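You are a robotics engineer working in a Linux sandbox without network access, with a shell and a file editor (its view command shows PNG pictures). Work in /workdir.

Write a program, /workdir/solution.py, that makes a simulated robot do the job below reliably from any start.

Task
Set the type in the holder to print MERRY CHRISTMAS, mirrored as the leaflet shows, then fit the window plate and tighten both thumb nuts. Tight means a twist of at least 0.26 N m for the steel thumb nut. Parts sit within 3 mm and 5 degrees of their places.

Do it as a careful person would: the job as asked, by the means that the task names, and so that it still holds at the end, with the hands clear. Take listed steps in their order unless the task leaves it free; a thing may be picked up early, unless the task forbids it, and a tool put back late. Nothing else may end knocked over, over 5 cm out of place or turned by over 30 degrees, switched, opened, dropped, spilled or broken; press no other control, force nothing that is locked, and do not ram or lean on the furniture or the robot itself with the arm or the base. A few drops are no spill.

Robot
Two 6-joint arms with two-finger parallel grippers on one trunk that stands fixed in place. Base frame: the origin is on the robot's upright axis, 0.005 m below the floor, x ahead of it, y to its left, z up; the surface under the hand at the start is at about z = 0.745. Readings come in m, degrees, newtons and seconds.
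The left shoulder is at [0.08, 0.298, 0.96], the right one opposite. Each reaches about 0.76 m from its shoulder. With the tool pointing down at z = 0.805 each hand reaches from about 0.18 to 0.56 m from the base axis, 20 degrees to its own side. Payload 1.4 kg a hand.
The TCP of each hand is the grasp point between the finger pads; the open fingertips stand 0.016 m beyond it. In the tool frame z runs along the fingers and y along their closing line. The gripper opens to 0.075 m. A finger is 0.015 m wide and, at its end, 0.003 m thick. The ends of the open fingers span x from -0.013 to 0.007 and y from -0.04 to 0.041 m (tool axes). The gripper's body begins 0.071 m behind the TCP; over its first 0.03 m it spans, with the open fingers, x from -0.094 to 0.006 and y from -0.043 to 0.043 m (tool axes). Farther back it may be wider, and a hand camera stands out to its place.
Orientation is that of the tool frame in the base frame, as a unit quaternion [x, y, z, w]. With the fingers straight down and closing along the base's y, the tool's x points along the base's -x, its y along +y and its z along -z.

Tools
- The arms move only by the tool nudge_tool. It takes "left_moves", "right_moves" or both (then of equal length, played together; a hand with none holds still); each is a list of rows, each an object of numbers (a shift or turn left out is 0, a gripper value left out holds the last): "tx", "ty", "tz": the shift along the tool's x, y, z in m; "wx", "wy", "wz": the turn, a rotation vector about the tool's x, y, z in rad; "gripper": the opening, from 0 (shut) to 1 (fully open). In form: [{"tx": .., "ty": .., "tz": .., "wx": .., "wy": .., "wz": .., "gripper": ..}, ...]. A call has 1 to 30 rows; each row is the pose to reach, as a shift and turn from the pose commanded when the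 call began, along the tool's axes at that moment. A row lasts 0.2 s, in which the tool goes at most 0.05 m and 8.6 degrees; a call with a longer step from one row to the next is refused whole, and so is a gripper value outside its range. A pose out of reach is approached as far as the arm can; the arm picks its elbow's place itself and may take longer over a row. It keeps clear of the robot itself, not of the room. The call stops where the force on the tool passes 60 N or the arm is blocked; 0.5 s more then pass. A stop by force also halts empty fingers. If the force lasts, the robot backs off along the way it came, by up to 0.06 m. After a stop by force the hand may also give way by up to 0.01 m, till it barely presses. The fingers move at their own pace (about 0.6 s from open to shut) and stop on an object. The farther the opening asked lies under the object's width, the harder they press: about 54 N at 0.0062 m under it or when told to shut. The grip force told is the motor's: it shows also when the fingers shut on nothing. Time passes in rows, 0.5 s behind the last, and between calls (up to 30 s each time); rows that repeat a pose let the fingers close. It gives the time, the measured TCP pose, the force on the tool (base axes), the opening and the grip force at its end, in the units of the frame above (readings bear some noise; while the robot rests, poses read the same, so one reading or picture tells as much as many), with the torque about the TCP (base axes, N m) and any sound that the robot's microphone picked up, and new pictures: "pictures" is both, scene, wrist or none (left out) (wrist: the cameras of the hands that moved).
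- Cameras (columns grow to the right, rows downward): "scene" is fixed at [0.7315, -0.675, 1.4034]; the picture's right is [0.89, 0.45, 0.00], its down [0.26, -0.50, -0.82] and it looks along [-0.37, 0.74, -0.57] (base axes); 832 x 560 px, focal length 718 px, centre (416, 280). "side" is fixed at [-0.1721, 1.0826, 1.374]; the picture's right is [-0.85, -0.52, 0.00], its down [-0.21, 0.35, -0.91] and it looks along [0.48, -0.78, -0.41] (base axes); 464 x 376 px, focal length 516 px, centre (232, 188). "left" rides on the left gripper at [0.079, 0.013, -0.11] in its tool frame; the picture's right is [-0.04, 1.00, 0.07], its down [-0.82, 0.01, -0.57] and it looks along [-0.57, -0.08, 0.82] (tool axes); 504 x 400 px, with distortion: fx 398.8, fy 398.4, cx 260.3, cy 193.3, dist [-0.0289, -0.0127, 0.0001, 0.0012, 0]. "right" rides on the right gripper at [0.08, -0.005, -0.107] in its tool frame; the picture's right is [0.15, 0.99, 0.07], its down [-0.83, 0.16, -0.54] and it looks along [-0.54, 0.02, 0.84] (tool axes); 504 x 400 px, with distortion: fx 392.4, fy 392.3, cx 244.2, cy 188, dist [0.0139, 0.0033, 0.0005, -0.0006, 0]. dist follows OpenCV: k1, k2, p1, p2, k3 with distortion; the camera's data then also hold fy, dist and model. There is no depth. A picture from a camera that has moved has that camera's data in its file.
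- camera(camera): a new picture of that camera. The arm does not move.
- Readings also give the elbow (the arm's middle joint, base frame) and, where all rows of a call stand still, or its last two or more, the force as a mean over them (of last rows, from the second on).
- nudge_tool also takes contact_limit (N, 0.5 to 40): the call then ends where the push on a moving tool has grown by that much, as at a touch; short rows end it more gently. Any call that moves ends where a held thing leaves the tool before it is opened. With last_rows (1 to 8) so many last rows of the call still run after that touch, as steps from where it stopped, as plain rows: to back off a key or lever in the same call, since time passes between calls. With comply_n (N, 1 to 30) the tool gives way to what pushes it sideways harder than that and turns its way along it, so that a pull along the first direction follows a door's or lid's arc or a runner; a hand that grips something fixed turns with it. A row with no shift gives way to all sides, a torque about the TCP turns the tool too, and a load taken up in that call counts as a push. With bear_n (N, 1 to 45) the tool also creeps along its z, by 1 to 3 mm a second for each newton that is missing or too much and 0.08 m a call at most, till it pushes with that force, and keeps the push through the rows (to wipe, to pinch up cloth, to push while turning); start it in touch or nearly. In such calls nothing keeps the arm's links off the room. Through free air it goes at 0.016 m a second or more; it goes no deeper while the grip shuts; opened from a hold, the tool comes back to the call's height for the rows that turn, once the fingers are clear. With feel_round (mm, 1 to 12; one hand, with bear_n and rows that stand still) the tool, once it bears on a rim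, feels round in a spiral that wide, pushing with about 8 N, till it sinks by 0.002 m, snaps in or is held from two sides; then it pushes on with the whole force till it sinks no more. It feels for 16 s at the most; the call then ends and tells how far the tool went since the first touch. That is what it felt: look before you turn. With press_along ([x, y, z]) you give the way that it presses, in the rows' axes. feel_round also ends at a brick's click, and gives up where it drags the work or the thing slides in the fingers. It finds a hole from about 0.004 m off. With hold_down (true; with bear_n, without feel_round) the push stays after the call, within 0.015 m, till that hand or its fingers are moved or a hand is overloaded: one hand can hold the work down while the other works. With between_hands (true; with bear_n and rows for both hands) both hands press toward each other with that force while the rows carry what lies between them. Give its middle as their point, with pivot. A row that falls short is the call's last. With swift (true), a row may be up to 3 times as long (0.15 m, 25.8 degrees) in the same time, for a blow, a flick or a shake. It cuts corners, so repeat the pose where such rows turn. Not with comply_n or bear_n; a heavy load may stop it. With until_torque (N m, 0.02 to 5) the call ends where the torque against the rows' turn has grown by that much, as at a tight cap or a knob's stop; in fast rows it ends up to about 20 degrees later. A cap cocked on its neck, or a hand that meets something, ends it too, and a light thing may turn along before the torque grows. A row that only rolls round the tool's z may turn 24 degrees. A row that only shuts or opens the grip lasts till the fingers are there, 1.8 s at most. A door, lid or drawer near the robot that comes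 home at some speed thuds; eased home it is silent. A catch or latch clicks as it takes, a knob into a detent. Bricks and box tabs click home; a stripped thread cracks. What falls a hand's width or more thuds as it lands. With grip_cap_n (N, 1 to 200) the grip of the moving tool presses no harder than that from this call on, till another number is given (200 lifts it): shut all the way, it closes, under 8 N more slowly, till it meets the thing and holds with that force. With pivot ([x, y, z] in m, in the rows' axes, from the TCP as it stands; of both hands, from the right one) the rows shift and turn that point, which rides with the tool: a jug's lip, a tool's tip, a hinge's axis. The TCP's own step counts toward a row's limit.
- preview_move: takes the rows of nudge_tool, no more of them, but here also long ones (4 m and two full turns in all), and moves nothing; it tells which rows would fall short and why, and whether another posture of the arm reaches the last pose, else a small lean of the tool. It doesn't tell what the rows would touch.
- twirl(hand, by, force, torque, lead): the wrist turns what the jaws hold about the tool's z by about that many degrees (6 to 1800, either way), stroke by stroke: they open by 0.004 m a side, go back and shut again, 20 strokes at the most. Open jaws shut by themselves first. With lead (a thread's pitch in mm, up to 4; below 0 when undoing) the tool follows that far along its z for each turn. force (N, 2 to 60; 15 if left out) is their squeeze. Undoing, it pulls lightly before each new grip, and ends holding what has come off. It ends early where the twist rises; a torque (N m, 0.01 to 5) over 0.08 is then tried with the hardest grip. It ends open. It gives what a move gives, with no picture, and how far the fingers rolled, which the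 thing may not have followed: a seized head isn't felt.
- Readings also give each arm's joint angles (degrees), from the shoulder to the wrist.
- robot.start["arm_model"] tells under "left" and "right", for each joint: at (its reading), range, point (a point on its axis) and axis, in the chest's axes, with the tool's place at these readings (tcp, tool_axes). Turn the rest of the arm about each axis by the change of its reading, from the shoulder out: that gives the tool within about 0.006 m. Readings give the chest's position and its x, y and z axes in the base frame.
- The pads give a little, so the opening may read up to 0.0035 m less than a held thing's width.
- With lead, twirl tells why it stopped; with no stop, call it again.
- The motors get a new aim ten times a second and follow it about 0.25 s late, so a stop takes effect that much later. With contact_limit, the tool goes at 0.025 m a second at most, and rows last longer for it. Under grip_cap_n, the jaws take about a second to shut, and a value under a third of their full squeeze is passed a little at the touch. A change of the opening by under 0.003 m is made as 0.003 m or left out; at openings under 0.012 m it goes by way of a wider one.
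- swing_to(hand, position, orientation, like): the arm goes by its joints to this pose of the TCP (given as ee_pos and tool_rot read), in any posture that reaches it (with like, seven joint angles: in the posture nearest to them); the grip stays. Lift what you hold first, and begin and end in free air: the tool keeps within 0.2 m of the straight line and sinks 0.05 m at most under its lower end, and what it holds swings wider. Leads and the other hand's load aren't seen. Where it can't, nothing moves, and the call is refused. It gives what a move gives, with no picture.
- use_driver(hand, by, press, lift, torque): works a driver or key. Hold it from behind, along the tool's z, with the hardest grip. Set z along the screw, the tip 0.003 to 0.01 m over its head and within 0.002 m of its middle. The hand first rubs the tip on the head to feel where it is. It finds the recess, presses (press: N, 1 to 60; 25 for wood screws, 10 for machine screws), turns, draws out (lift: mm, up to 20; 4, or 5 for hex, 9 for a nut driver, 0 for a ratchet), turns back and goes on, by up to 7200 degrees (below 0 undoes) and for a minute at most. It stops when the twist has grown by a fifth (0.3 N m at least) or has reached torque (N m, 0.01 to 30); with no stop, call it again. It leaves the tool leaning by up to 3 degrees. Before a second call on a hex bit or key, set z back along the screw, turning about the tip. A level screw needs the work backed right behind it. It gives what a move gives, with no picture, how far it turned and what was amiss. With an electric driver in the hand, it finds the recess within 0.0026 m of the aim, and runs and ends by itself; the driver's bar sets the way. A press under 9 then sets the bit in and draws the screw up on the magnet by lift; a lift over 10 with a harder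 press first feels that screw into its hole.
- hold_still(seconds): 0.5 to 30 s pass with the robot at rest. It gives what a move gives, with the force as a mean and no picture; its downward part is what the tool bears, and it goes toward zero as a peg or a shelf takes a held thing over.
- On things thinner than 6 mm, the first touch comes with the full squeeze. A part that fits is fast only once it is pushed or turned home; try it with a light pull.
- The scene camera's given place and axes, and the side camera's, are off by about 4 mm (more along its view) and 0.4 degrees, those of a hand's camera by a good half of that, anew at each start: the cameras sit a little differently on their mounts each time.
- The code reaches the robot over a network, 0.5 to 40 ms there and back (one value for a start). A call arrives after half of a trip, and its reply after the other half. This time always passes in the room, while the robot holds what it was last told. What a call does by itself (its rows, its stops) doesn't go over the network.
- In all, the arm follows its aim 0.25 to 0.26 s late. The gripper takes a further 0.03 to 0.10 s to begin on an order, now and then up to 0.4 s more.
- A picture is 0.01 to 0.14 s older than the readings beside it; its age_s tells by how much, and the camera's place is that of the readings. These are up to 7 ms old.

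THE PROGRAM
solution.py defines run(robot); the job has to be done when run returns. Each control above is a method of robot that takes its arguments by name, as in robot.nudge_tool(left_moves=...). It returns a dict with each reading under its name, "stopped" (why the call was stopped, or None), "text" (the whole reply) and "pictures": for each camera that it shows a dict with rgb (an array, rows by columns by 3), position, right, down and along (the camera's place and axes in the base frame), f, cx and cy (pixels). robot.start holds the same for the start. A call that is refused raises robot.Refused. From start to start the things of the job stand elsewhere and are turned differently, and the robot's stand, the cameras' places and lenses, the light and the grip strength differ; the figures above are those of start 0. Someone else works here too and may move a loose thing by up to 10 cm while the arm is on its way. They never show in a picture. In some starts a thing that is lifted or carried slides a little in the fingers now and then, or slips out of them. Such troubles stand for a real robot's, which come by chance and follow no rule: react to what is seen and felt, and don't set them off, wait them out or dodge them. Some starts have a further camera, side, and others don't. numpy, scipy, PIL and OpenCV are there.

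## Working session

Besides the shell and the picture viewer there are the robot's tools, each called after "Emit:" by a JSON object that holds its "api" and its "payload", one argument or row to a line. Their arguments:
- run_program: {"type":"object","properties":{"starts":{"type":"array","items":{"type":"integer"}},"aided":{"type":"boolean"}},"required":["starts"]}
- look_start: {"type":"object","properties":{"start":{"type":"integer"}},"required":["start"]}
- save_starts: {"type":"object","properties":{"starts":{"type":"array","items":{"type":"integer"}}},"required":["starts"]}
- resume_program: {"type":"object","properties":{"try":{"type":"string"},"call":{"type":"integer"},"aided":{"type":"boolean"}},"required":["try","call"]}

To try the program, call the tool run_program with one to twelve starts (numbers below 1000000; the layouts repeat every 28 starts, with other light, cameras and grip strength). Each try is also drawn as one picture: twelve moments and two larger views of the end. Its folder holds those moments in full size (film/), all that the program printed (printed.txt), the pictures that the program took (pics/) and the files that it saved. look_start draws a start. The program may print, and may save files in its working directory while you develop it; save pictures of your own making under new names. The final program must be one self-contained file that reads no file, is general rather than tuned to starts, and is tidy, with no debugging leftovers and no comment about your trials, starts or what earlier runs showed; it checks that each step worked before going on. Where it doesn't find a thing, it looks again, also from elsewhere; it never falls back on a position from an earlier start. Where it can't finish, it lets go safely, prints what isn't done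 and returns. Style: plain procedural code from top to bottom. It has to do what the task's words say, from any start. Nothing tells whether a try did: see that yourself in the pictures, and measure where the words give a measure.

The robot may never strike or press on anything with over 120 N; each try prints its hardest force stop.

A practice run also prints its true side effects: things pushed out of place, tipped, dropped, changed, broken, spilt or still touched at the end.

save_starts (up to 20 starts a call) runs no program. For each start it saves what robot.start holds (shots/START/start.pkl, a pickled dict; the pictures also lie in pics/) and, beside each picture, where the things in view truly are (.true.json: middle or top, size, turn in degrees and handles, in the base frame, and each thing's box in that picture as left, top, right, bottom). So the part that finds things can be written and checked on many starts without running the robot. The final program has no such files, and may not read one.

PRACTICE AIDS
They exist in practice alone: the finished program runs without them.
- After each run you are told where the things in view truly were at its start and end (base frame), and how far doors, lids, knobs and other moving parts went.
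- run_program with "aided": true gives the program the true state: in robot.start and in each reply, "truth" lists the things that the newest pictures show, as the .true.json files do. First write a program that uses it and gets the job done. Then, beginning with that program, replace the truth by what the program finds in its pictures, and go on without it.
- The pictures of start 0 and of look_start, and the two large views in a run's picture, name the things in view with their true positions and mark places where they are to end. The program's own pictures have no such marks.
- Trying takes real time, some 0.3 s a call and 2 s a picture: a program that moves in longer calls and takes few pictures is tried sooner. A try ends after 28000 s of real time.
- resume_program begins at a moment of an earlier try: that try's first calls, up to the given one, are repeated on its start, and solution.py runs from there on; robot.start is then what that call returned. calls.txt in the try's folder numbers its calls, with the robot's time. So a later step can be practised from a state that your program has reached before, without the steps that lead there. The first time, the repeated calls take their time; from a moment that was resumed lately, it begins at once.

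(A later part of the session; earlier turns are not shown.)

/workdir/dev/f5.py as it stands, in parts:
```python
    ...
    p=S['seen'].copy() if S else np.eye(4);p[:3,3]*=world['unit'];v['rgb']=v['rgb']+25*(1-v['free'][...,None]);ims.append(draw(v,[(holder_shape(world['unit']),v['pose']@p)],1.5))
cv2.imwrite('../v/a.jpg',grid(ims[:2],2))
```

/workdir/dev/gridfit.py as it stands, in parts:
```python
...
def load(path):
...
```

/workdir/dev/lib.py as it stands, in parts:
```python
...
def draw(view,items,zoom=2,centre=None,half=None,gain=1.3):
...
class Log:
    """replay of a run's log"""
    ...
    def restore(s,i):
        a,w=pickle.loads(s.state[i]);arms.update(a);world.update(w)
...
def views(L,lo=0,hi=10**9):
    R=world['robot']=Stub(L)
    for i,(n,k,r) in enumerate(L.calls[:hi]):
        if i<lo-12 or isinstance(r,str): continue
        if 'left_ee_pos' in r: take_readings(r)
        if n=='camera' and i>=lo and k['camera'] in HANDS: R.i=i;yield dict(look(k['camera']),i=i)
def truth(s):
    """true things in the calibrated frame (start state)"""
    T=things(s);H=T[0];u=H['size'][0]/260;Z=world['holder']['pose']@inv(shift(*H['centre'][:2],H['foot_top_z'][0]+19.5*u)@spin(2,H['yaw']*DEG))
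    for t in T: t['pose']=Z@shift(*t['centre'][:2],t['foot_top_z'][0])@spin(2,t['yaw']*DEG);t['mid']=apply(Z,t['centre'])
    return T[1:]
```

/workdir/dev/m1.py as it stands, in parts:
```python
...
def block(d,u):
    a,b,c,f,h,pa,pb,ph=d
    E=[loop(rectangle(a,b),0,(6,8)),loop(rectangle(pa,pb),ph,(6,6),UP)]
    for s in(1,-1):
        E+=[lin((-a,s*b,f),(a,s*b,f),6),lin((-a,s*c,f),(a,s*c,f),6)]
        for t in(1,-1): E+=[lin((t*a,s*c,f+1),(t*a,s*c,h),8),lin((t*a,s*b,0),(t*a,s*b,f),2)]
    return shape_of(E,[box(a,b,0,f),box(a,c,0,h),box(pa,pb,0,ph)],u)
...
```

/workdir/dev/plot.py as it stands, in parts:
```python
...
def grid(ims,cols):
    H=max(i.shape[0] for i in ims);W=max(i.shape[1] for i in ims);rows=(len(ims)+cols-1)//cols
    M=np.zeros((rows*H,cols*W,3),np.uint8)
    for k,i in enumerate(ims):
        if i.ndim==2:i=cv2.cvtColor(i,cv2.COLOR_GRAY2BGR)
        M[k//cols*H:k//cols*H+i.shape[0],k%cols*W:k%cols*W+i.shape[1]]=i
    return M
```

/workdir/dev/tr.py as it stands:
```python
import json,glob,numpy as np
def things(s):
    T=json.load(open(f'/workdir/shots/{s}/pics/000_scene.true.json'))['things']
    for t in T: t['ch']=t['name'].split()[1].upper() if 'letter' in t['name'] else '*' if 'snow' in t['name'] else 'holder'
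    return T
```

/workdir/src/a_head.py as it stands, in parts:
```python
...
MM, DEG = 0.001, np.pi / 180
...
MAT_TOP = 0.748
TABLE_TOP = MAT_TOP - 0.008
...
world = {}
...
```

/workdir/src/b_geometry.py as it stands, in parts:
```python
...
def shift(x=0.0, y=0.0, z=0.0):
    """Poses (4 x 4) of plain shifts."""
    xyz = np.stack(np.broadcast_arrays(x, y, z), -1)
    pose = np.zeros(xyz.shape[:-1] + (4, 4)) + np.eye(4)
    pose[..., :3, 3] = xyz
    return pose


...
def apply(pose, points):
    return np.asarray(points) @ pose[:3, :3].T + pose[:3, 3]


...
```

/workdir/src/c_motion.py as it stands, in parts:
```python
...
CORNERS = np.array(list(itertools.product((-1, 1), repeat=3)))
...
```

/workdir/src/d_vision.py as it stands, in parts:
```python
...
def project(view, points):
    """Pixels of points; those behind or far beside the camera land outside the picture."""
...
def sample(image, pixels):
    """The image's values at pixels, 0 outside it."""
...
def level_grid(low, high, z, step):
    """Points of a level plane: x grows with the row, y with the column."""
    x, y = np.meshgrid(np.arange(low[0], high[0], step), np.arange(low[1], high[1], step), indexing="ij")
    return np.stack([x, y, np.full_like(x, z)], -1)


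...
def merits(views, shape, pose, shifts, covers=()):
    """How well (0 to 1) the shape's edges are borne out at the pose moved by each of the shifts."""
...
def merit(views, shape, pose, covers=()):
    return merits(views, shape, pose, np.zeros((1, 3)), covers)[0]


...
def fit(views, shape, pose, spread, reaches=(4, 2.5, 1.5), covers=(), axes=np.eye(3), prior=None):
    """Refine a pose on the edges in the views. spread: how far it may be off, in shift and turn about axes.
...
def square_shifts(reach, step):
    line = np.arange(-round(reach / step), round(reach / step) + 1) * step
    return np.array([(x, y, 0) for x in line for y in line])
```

Emit:
{"api": "run_program", "payload": {
  "starts": [0,13,21,2],
  "aided": true
}}

```text
start 0: the program ran to its end; ended at 233 s after 151 calls; force stops 0; side effects: none; picture: runs/010_start0/film.png
truly, at the start (base frame, m): wooden type holder middle [0.527, 0.102, 0.771], turned -88.0 degrees; snowflake type block middle [0.42, -0.08, 0.759], turned -87.0 degrees; letter m type block middle [0.528, 0.399, 0.767], turned -105.0 degrees; letter e type block middle [0.695, 0.358, 0.763], turned -103.0 degrees; letter r type block middle [0.44, 0.468, 0.763], turned -25.0 degrees; letter r type block middle [0.518, -0.101, 0.767], turned 28.0 degrees; letter y type block middle [0.417, 0.232, 0.767], turned 169.0 degrees; snowflake type block middle [0.449, 0.024, 0.767], turned -116.0 degrees; letter c type block middle [0.59, -0.167, 0.767], turned -131.0 degrees; letter h type block middle [0.491, -0.065, 0.767], turned -107.0 degrees; letter r type block middle [0.427, 0.077, 0.767], turned 3.0 degrees; letter i type block middle [0.362, 0.049, 0.759], turned 135.0 degrees; letter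 s type block middle [0.321, 0.115, 0.759], turned 134.0 degrees; letter t type block middle [0.383, -0.128, 0.759], turned -110.0 degrees; letter m type block middle [0.357, 0.361, 0.759], turned -171.0 degrees; letter a type block middle [0.678, -0.041, 0.767], turned 6.0 degrees
truly, at the end (base frame, m): wooden type holder middle [0.527, 0.102, 0.771], turned -88.0 degrees; snowflake type block middle [0.42, -0.08, 0.759], turned -87.0 degrees; letter m type block middle [0.528, 0.399, 0.767], turned -105.0 degrees; letter e type block middle [0.695, 0.358, 0.763], turned -103.0 degrees; letter r type block middle [0.44, 0.468, 0.763], turned -25.0 degrees; letter r type block middle [0.518, -0.101, 0.767], turned 28.0 degrees; letter y type block middle [0.417, 0.232, 0.767], turned 169.0 degrees; snowflake type block middle [0.449, 0.024, 0.767], turned -116.0 degrees; letter c type block middle [0.59, -0.167, 0.767], turned -131.0 degrees; letter h type block middle [0.491, -0.065, 0.767], turned -107.0 degrees; letter r type block middle [0.427, 0.077, 0.767], turned 3.0 degrees; letter i type block middle [0.362, 0.049, 0.759], turned 135.0 degrees; letter s type block middle [0.321, 0.115, 0.759], turned 134.0 degrees; letter t type block middle [0.383, -0.128, 0.759], turned -110.0 degrees; letter m type block middle [0.357, 0.361, 0.759], turned -171.0 degrees; letter a type block middle [0.678, -0.041, 0.767], turned 6.0 degrees
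real 144 cpu 10

start 13: the program ran to its end; ended at 208 s after 147 calls; force stops 0; side effects: none; picture: runs/010_start13/film.png
truly, at the start (base frame, m): wooden type holder middle [0.51, 0.087, 0.771], turned -80.0 degrees; snowflake type block middle [0.46, 0.291, 0.766], turned 51.0 degrees; letter m type block middle [0.362, -0.037, 0.758], turned -103.0 degrees; letter e type block middle [0.476, -0.19, 0.766], turned 60.0 degrees; letter r type block middle [0.357, 0.412, 0.758], turned -41.0 degrees; letter r type block middle [0.411, -0.159, 0.761], turned -53.0 degrees; letter y type block middle [0.368, 0.283, 0.766], turned 8.0 degrees; snowflake type block middle [0.309, 0.127, 0.758], turned 178.0 degrees; letter c type block middle [0.495, -0.242, 0.766], turned -5.0 degrees; letter h type block middle [0.493, -0.121, 0.766], turned -171.0 degrees; letter r type block middle [0.427, 0.119, 0.766], turned 56.0 degrees; letter i type block middle [0.44, 0.023, 0.766], turned -148.0 degrees; letter s type block middle [0.447, -0.056, 0.766], turned 143.0 degrees; letter t type block middle [0.68, -0.086, 0.766], turned 106.0 degrees; letter m type block middle [0.427, 0.428, 0.758], turned 6.0 degrees; letter a type block middle [0.547, 0.371, 0.766], turned -49.0 degrees
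truly, at the end (base frame, m): wooden type holder middle [0.51, 0.087, 0.771], turned -80.0 degrees; snowflake type block middle [0.46, 0.291, 0.766], turned 51.0 degrees; letter m type block middle [0.362, -0.037, 0.758], turned -103.0 degrees; letter e type block middle [0.476, -0.19, 0.766], turned 60.0 degrees; letter r type block middle [0.357, 0.412, 0.758], turned -41.0 degrees; letter r type block middle [0.411, -0.159, 0.761], turned -53.0 degrees; letter y type block middle [0.368, 0.283, 0.766], turned 8.0 degrees; snowflake type block middle [0.309, 0.127, 0.758], turned 178.0 degrees; letter c type block middle [0.495, -0.242, 0.766], turned -5.0 degrees; letter h type block middle [0.493, -0.121, 0.766], turned -171.0 degrees; letter r type block middle [0.427, 0.119, 0.766], turned 56.0 degrees; letter i type block middle [0.44, 0.023, 0.766], turned -148.0 degrees; letter s type block middle [0.447, -0.056, 0.766], turned 143.0 degrees; letter t type block middle [0.68, -0.086, 0.766], turned 106.0 degrees; letter m type block middle [0.427, 0.428, 0.758], turned 6.0 degrees; letter a type block middle [0.547, 0.371, 0.766], turned -49.0 degrees
real 131 cpu 10

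start 21: the program ran to its end; ended at 240 s after 154 calls; force stops 0; side effects: none; picture: runs/010_start21/film.png
truly, at the start (base frame, m): wooden type holder middle [0.542, -0.008, 0.76], turned -76.0 degrees; snowflake type block middle [0.332, 0.225, 0.748], turned -140.0 degrees; letter m type block middle [0.48, -0.168, 0.756], turned 128.0 degrees; letter e type block middle [0.474, 0.202, 0.756], turned -173.0 degrees; letter r type block middle [0.334, -0.004, 0.748], turned -157.0 degrees; letter r type block middle [0.465, -0.23, 0.742], turned 40.0 degrees; letter y type block middle [0.735, -0.225, 0.756], turned 34.0 degrees; snowflake type block middle [0.374, -0.052, 0.748], turned -3.0 degrees; letter c type block middle [0.555, 0.244, 0.756], turned -153.0 degrees; letter h type block middle [0.538, -0.402, 0.745], turned -169.0 degrees; letter r type block middle [0.389, 0.022, 0.745], turned -67.0 degrees; letter i type block middle [0.35, -0.099, 0.748], turned 101.0 degrees; letter s type block middle [0.281, 0.081, 0.748], turned 159.0 degrees; letter t type block middle [0.42, -0.119, 0.745], turned 113.0 degrees; letter m type block middle [0.55, 0.154, 0.756], turned -163.0 degrees; letter a type block middle [0.55, -0.33, 0.756], turned 73.0 degrees
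truly, at the end (base frame, m): wooden type holder middle [0.542, -0.008, 0.76], turned -76.0 degrees; snowflake type block middle [0.332, 0.225, 0.748], turned -140.0 degrees; letter m type block middle [0.48, -0.168, 0.756], turned 128.0 degrees; letter e type block middle [0.474, 0.202, 0.756], turned -173.0 degrees; letter r type block middle [0.334, -0.004, 0.748], turned -157.0 degrees; letter r type block middle [0.465, -0.23, 0.742], turned 40.0 degrees; letter y type block middle [0.735, -0.225, 0.756], turned 34.0 degrees; snowflake type block middle [0.374, -0.052, 0.748], turned -3.0 degrees; letter c type block middle [0.555, 0.244, 0.756], turned -153.0 degrees; letter h type block middle [0.538, -0.402, 0.745], turned -169.0 degrees; letter r type block middle [0.389, 0.022, 0.745], turned -67.0 degrees; letter i type block middle [0.35, -0.099, 0.748], turned 101.0 degrees; letter s type block middle [0.281, 0.081, 0.748], turned 159.0 degrees; letter t type block middle [0.42, -0.119, 0.745], turned 113.0 degrees; letter m type block middle [0.55, 0.154, 0.756], turned -163.0 degrees; letter a type block middle [0.55, -0.33, 0.756], turned 73.0 degrees
real 149 cpu 10

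start 2: the program ran to its end; ended at 235 s after 149 calls; force stops 0; side effects: none; picture: runs/010_start2/film.png
truly, at the start (base frame, m): wooden type holder middle [0.534, 0.074, 0.774], turned -94.0 degrees; snowflake type block middle [0.378, 0.43, 0.762], turned 29.0 degrees; letter m type block middle [0.332, -0.057, 0.762], turned -74.0 degrees; letter e type block middle [0.712, 0.269, 0.755], turned 3.0 degrees; letter r type block middle [0.581, 0.386, 0.769], turned 2.0 degrees; letter r type block middle [0.623, -0.065, 0.769], turned 177.0 degrees; letter y type block middle [0.345, 0.128, 0.762], turned -128.0 degrees; snowflake type block middle [0.344, 0.253, 0.755], turned -128.0 degrees; letter c type block middle [0.45, 0.046, 0.769], turned -168.0 degrees; letter h type block middle [0.337, -0.192, 0.762], turned 52.0 degrees; letter r type block middle [0.373, 0.03, 0.762], turned 76.0 degrees; letter i type block middle [0.362, -0.126, 0.762], turned -155.0 degrees; letter s type block middle [0.363, 0.222, 0.765], turned 91.0 degrees; letter t type block middle [0.568, -0.258, 0.755], turned -51.0 degrees; letter m type block middle [0.313, 0.309, 0.762], turned -30.0 degrees; letter a type block middle [0.42, 0.125, 0.769], turned 173.0 degrees
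truly, at the end (base frame, m): wooden type holder middle [0.534, 0.074, 0.774], turned -94.0 degrees; snowflake type block middle [0.378, 0.43, 0.762], turned 29.0 degrees; letter m type block middle [0.332, -0.057, 0.762], turned -74.0 degrees; letter e type block middle [0.712, 0.269, 0.755], turned 3.0 degrees; letter r type block middle [0.581, 0.386, 0.769], turned 2.0 degrees; letter r type block middle [0.623, -0.065, 0.769], turned 177.0 degrees; letter y type block middle [0.345, 0.128, 0.762], turned -128.0 degrees; snowflake type block middle [0.344, 0.253, 0.755], turned -128.0 degrees; letter c type block middle [0.45, 0.046, 0.769], turned -168.0 degrees; letter h type block middle [0.337, -0.192, 0.762], turned 52.0 degrees; letter r type block middle [0.373, 0.03, 0.762], turned 76.0 degrees; letter i type block middle [0.362, -0.126, 0.762], turned -155.0 degrees; letter s type block middle [0.363, 0.222, 0.765], turned 91.0 degrees; letter t type block middle [0.568, -0.258, 0.755], turned -51.0 degrees; letter m type block middle [0.313, 0.309, 0.762], turned -30.0 degrees; letter a type block middle [0.42, 0.125, 0.769], turned 173.0 degrees
real 143 cpu 10
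```

```bash
cd /workdir
cat > dev/f7.py <<'E'
from lib import *
import m1
A={};B={};ims=[]
a,b=np.meshgrid(np.arange(-11,11.01,.125),np.arange(11,-11.01,-.125))
for s in(0,2,13,21):
    L=Log(f'010_start{s}');L.restore(max(L.state));V=list(views(L,sorted(L.state)[2]));u=world['unit'];sh=m1.block([8.5,12.5,9.4,5.7,26.5,8.25,9.3,27.8],u);Z=[]
    for t in truth(s):
        W=[v for v in V if norm(t['mid']-v['pose'][:3,3])<.25 and sample(v['free'],project(v,t['mid']+CORNERS*.014)).min()>.99]
        if t['tilt']>2:
            if s in(2,21): ims+=[draw(v,[],1.6,t['mid'],55) for v in W[:2]]
            continue
        p0=t['pose'];p0[2,3]=MAT_TOP if p0[2,3]>MAT_TOP-.004 else TABLE_TOP
        for v in W:
            S=square_shifts(.007,.0005);p=shift(*S[merits([v],sh,p0,S).argmax()])@p0;q,I=fit([v],sh,p,[.01,.01,.0003,.001,.001,.01],(3,2,1.5))
            if merit([v],sh,q)<.4: continue
            Z.append(norm((q-p0)[:2,3])*1000)
            im=sample(v['rgb'],project(v,apply(q,np.stack([a,b,0*a+28.5],-1)*u)));A.setdefault(t['ch'],[]).append(im/np.percentile(im[30:-30,30:-30,0],85)*220)
            e=apply(inv(q),v['pose'][:3,3]);e/=norm(e)
            for P,c in(([a,0*a-9.4,b+16],-e[1]),([-a,0*a+9.4,b+16],e[1])):
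                if c>.3: im=sample(v['rgb'],project(v,apply(q,np.stack(P,-1)*u)));B.setdefault(t['ch'],[]).append(im/np.percentile(im[30:-30,30:-30,0],85)*220)
    print(s,u*1000,things(s)[0]['size'][0]/.26,np.round(Z,1))
I2=[]
for D in(A,B):
  for k in sorted(D):
    im=np.mean(D[k],0).clip(0,255).astype(np.uint8)[...,::-1].copy();im[8::40]=im[8::40]*.7+[0,60,0];im[:,8::40]=im[:,8::40]*.7+[0,60,0];cv2.putText(im,f'{k} {len(D[k])}',(2,12),0,.45,(255,255,255));I2.append(im)
cv2.imwrite('../v/a.jpg',grid(I2[:16]+ims[:16],8));pickle.dump(({k:np.mean(v,0) for k,v in A.items()},{k:np.mean(v,0) for k,v in B.items()}),open('glyphs.pkl','wb'))
E
cd dev; time python f7.py
```

```text
0 0.9578228586462616 0.9653846153846154 [1.8 1.9 5.7 1.8 1.5 3.5 3.1 1.8 2.8 1.8 2.4 1.5 0.8 0.8 2.7 1.8 2.3 2.2 1.7 6.5]
2 1.0593369721449284 1.0653846153846154 [2.3 3.4 3.4 3.  3.  2.5 3.2 2.8 0.8 3.3 2.5 3.  3.1 2.8 2.7 2.9 3.1 3.2 2.4 3.  1.5 2.4]
13 1.0484509096551917 1.0538461538461539 [4.1 0.5 3.4 3.1 1.8 0.7 4.1 1.6 2.1 2.  3.1 1.6 4.6 3.4 2.9 3.3 3.2 3.1]
21 0.9882403549162672 0.9884615384615385 [2.  3.2 2.7 1.  0.7 2.8 2.1 1.9 8.1 2.2 2.1 1.8 1.9 3.  2.2 1.7 1.9 1.5 1.9 2.4 2.8 2.3 2.3 2.5]
real	0m2.630s
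user	0m2.392s
sys	0m0.228s
```

View /workdir/v/a.jpg

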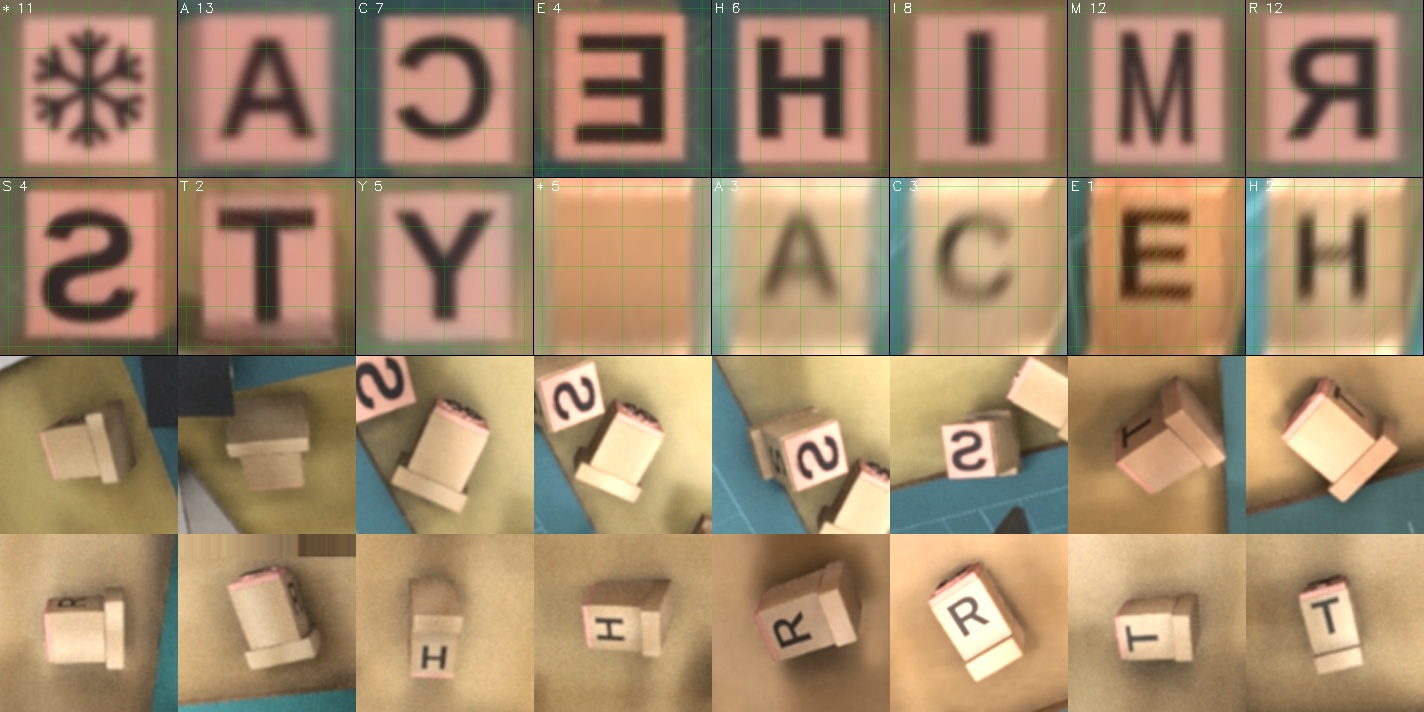

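```bash
cd /workdir && cat > dev/f8.py <<'E'
from lib import *
A,B=pickle.load(open('glyphs.pkl','rb'))
a,b=np.meshgrid(np.arange(-11,11.01,.125),np.arange(11,-11.01,-.125));sl=(slice(20,-20,2),slice(28,-28,2));P=np.stack([a,b],-1)[sl]
def ink(w,hx,hy,lines):
    d=np.full(P.shape[:2],9.)
    for l in lines:
        l=np.reshape(l,(-1,2))
        for p,q in zip(l,l[1:]): d=np.minimum(d,norm(P-p-np.clip((P-p)@(q-p)/((q-p)@(q-p)),0,1)[...,None]*(q-p),axis=2))
    d=np.maximum(d-w/2,(abs(P)-[hx,hy]).max(2));return np.clip(.5-d/.25,0,1)
def star(w,r,k,l):
    L=[]
    for t in np.arange(6)*60*DEG+30*DEG:
        e=lambda t:np.array([np.cos(t),np.sin(t)]);L+=[np.r_[0,0,r*e(t)],np.r_[k*e(t)+l*e(t+.8),k*e(t),k*e(t)+l*e(t-.8)]]
    return (w,9,9,L)
G={'A':(lambda w,h,x,y,t:(w,9,h,[(-x,-7,-t,7),(x,-7,t,7),(-3,y,3,y)]),[2.2,6.3,5,-2.4,.3]),
'H':(lambda w,h,x,y:(w,9,h,[(-x,-7,-x,7),(x,-7,x,7),(-x,y,x,y)]),[2.5,6.3,4,0.1]),
'I':(lambda w,h:(w,9,h,[(0,-7,0,7)]),[3,7]),
'E':(lambda w,hx,h,x,y,m:(w,hx,h,[(-6,y,6,y),(-6,-y,6,-y),(x,-6,x,6),(m,0,x,0)]),[2.3,5.3,6.7,4,5.6,-4]),
'T':(lambda w,hx,h,y:(w,hx,h,[(-6,y,6,y),(0,-7,0,6)]),[3,6,7,6]),
'Y':(lambda w,h,x,y:(w,9,h,[(-x,7,0,y,x,7),(0,y,0,-7)]),[2.6,6.7,5,-.5]),
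'M':(lambda w,h,x,t,y:(w,9,h,[(-x,-7,-x,7),(x,-7,x,7),(-t,7,0,y,t,7)]),[1.6,7,3.8,3.2,-7]),
'C':(lambda w,*p:(w,9,9,[p+tuple((np.reshape(p,(-1,2))[::-1]*[1,-1]).ravel())]),[2.3,-4.5,3.2,-2,5.2,1,5.2,3.4,4,4.5,1.4]),
'R':(lambda w,h,x,*p:(w,9,h,[(x,-7,x,7),p[:12],p[12:]+(-7,)]),[2.3,6.3,4.3,4,5.3,-2,5.3,-3.8,3.8,-3.8,1.2,-2,-.5,4,-.5,-1,-1,-4.7]),
'S':(lambda w,*p:(w,9,9,[p]),[2.4,-4,4,-1.8,5.7,1.8,5.7,4,4,3.2,1.5,-3.2,-1,-4.4,-3.6,-2,-5.7,2,-5.7,4.5,-3.8]),
'*':(star,[1.1,7,4.2,2.3])}
ims=[]
for k,(f,x0) in G.items():
    im=A[k][...,0][sl];mdl=lambda x:x[0]-x[1]*cv2.GaussianBlur(ink(*f(*x[3:])),(15,15),x[2])
    r=least_squares(lambda x:np.r_[(mdl(x)-im).ravel(),(x[3:]-x0)*100,(x[1]-172)*30],np.r_[220,170,2,x0],diff_step=1e-3)
    w,hx,hy,L=f(*r.x[3:]);print(f'"{k}": ({w:.1f}, {hx:.3g}, {hy:.2g},',[tuple(np.round(l,1).tolist()) for l in L] if k!='*' else r.x[3:],'),  #',r.fun.std().round(1))
    ims.append(cv2.resize(np.vstack([im,mdl(r.x)]).astype(np.uint8),None,fx=2,fy=2))
cv2.imwrite('../v/a.jpg',np.hstack(ims))
E
cd dev; time python f8.py; cat > f9.py <<'E'
from lib import *
ims=[]
for s in('010_start0','009_start24'):
    L=Log(s);L.restore(max(L.state));G=level_grid((.15,-.56),(.85,.56),MAT_TOP,.0015);S=0;W=0
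    for v in views(L):
        px=project(v,G);w=(sample(v['free'],px)>.99)*((v['pose'][2,3]-MAT_TOP)/norm(G-v['pose'][:3,3],axis=2))**30;S=S+sample(v['rgb'],px)*w[...,None];W=W+w
    ims.append((S/(W[...,None]+1e-30))[::-1,::-1,::-1].astype(np.uint8))
cv2.imwrite('../v/b.jpg',np.hstack(ims))
E
python f9.py
```

```text
"A": (1.9, 9, 6.1, [(-5.1, -7.0, -0.1, 7.0), (5.1, -7.0, 0.1, 7.0), (-3.0, -2.0, 3.0, -2.0)] ),  # 9.8
"H": (2.5, 9, 6.2, [(-4.0, -7.0, -4.0, 7.0), (4.0, -7.0, 4.0, 7.0), (-4.0, 0.3, 4.0, 0.3)] ),  # 12.8
"I": (2.9, 9, 7.1, [(0, -7, 0, 7)] ),  # 7.3
"E": (2.6, 5.39, 6.7, [(-6.0, 5.8, 6.0, 5.8), (-6.0, -5.8, 6.0, -5.8), (3.8, -6.0, 3.8, 6.0), (-3.7, 0.0, 3.8, 0.0)] ),  # 12.1
"T": (2.8, 5.87, 7.1, [(-6.0, 6.3, 6.0, 6.3), (0, -7, 0, 6)] ),  # 20.2
"Y": (2.4, 9, 6.8, [(-4.9, 7.0, 0.0, -1.0, 4.9, 7.0), (0.0, -1.0, 0.0, -7.0)] ),  # 6.9
"M": (1.4, 9, 7, [(-3.7, -7.0, -3.7, 7.0), (3.7, -7.0, 3.7, 7.0), (-3.4, 7.0, 0.0, -6.3, 3.4, 7.0)] ),  # 7.7
"C": (2.1, 9, 9, [(-4.6, 3.4, -2.3, 5.2, 1.0, 5.4, 3.4, 4.2, 4.6, 1.4, 4.6, -1.4, 3.4, -4.2, 1.0, -5.4, -2.3, -5.2, -4.6, -3.4)] ),  # 12.8
"R": (2.3, 9, 6.2, [(4.1, -7.0, 4.1, 7.0), (4.0, 5.4, -1.8, 5.5, -4.3, 3.7, -4.3, 1.3, -2.0, -0.6, 4.0, -0.4), (-1.3, -0.8, -5.2, -7.0)] ),  # 7.5
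"S": (2.4, 9, 9, [(-4.0, 4.5, -1.3, 6.0, 2.0, 5.8, 4.1, 4.0, 3.6, 1.4, -4.0, -0.9, -4.7, -4.0, -2.1, -5.8, 2.3, -5.7, 4.5, -3.9)] ),  # 14.0
"*": (1.2, 9, 9, [1.18 6.95 4.14 2.75] ),  # 7.1
real	0m3.010s
user	0m2.850s
sys	0m0.085s
```

View /workdir/v/a.jpg

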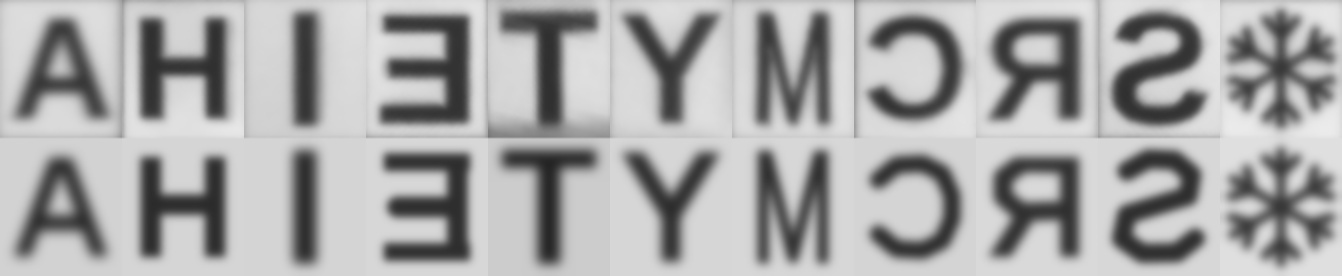

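View /workdir/v/b.jpg

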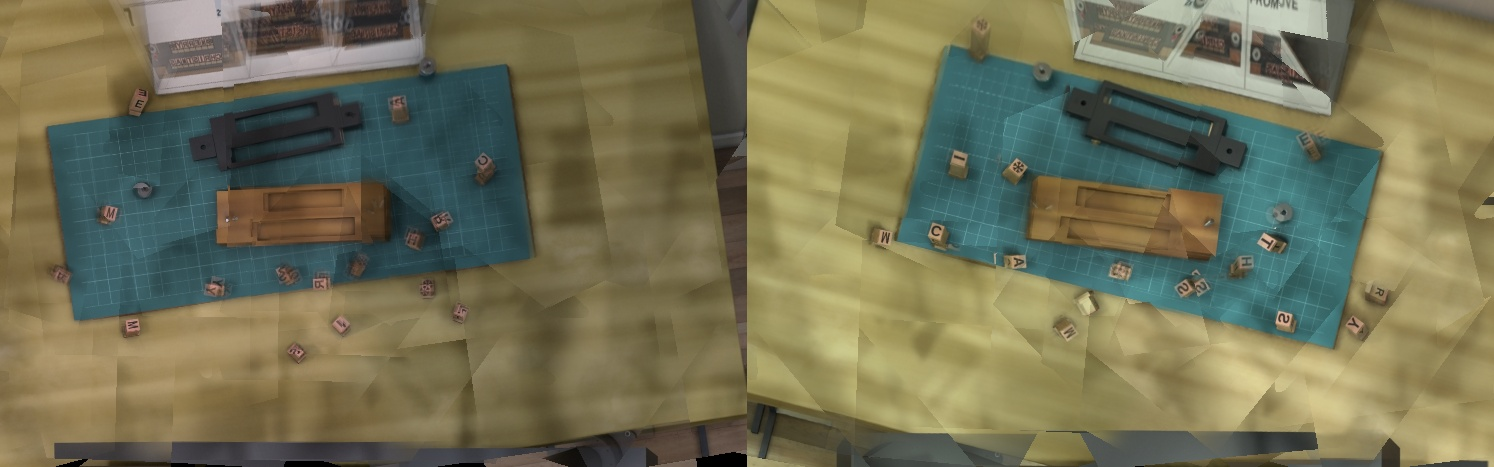

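```bash
cd /workdir/dev && cat > f9.py <<'E'
from lib import *
ims=[]
for s,P in(('010_start0',[(.566,.345),(.75,-.08)]),('009_start24',[(.53,-.243),(.74,.117)])):
    L=Log(s);L.restore(max(L.state));V=list(views(L))
    for p in [np.r_[p,MAT_TOP+.005] for p in P]+[apply(world['holder']['pose'],np.array([115,0,9])*world['unit'])]:
        W=sorted([v for v in V if sample(v['free'],project(v,p+CORNERS*.01)).min()>.99],key=lambda v:norm(p-v['pose'][:3,3]))
        ims+=[draw(v,[],3,p,28) for v in W[:4]]
cv2.imwrite('../v/b.jpg',grid(ims,8))
E
python f9.py
```

```text
(no output)
```

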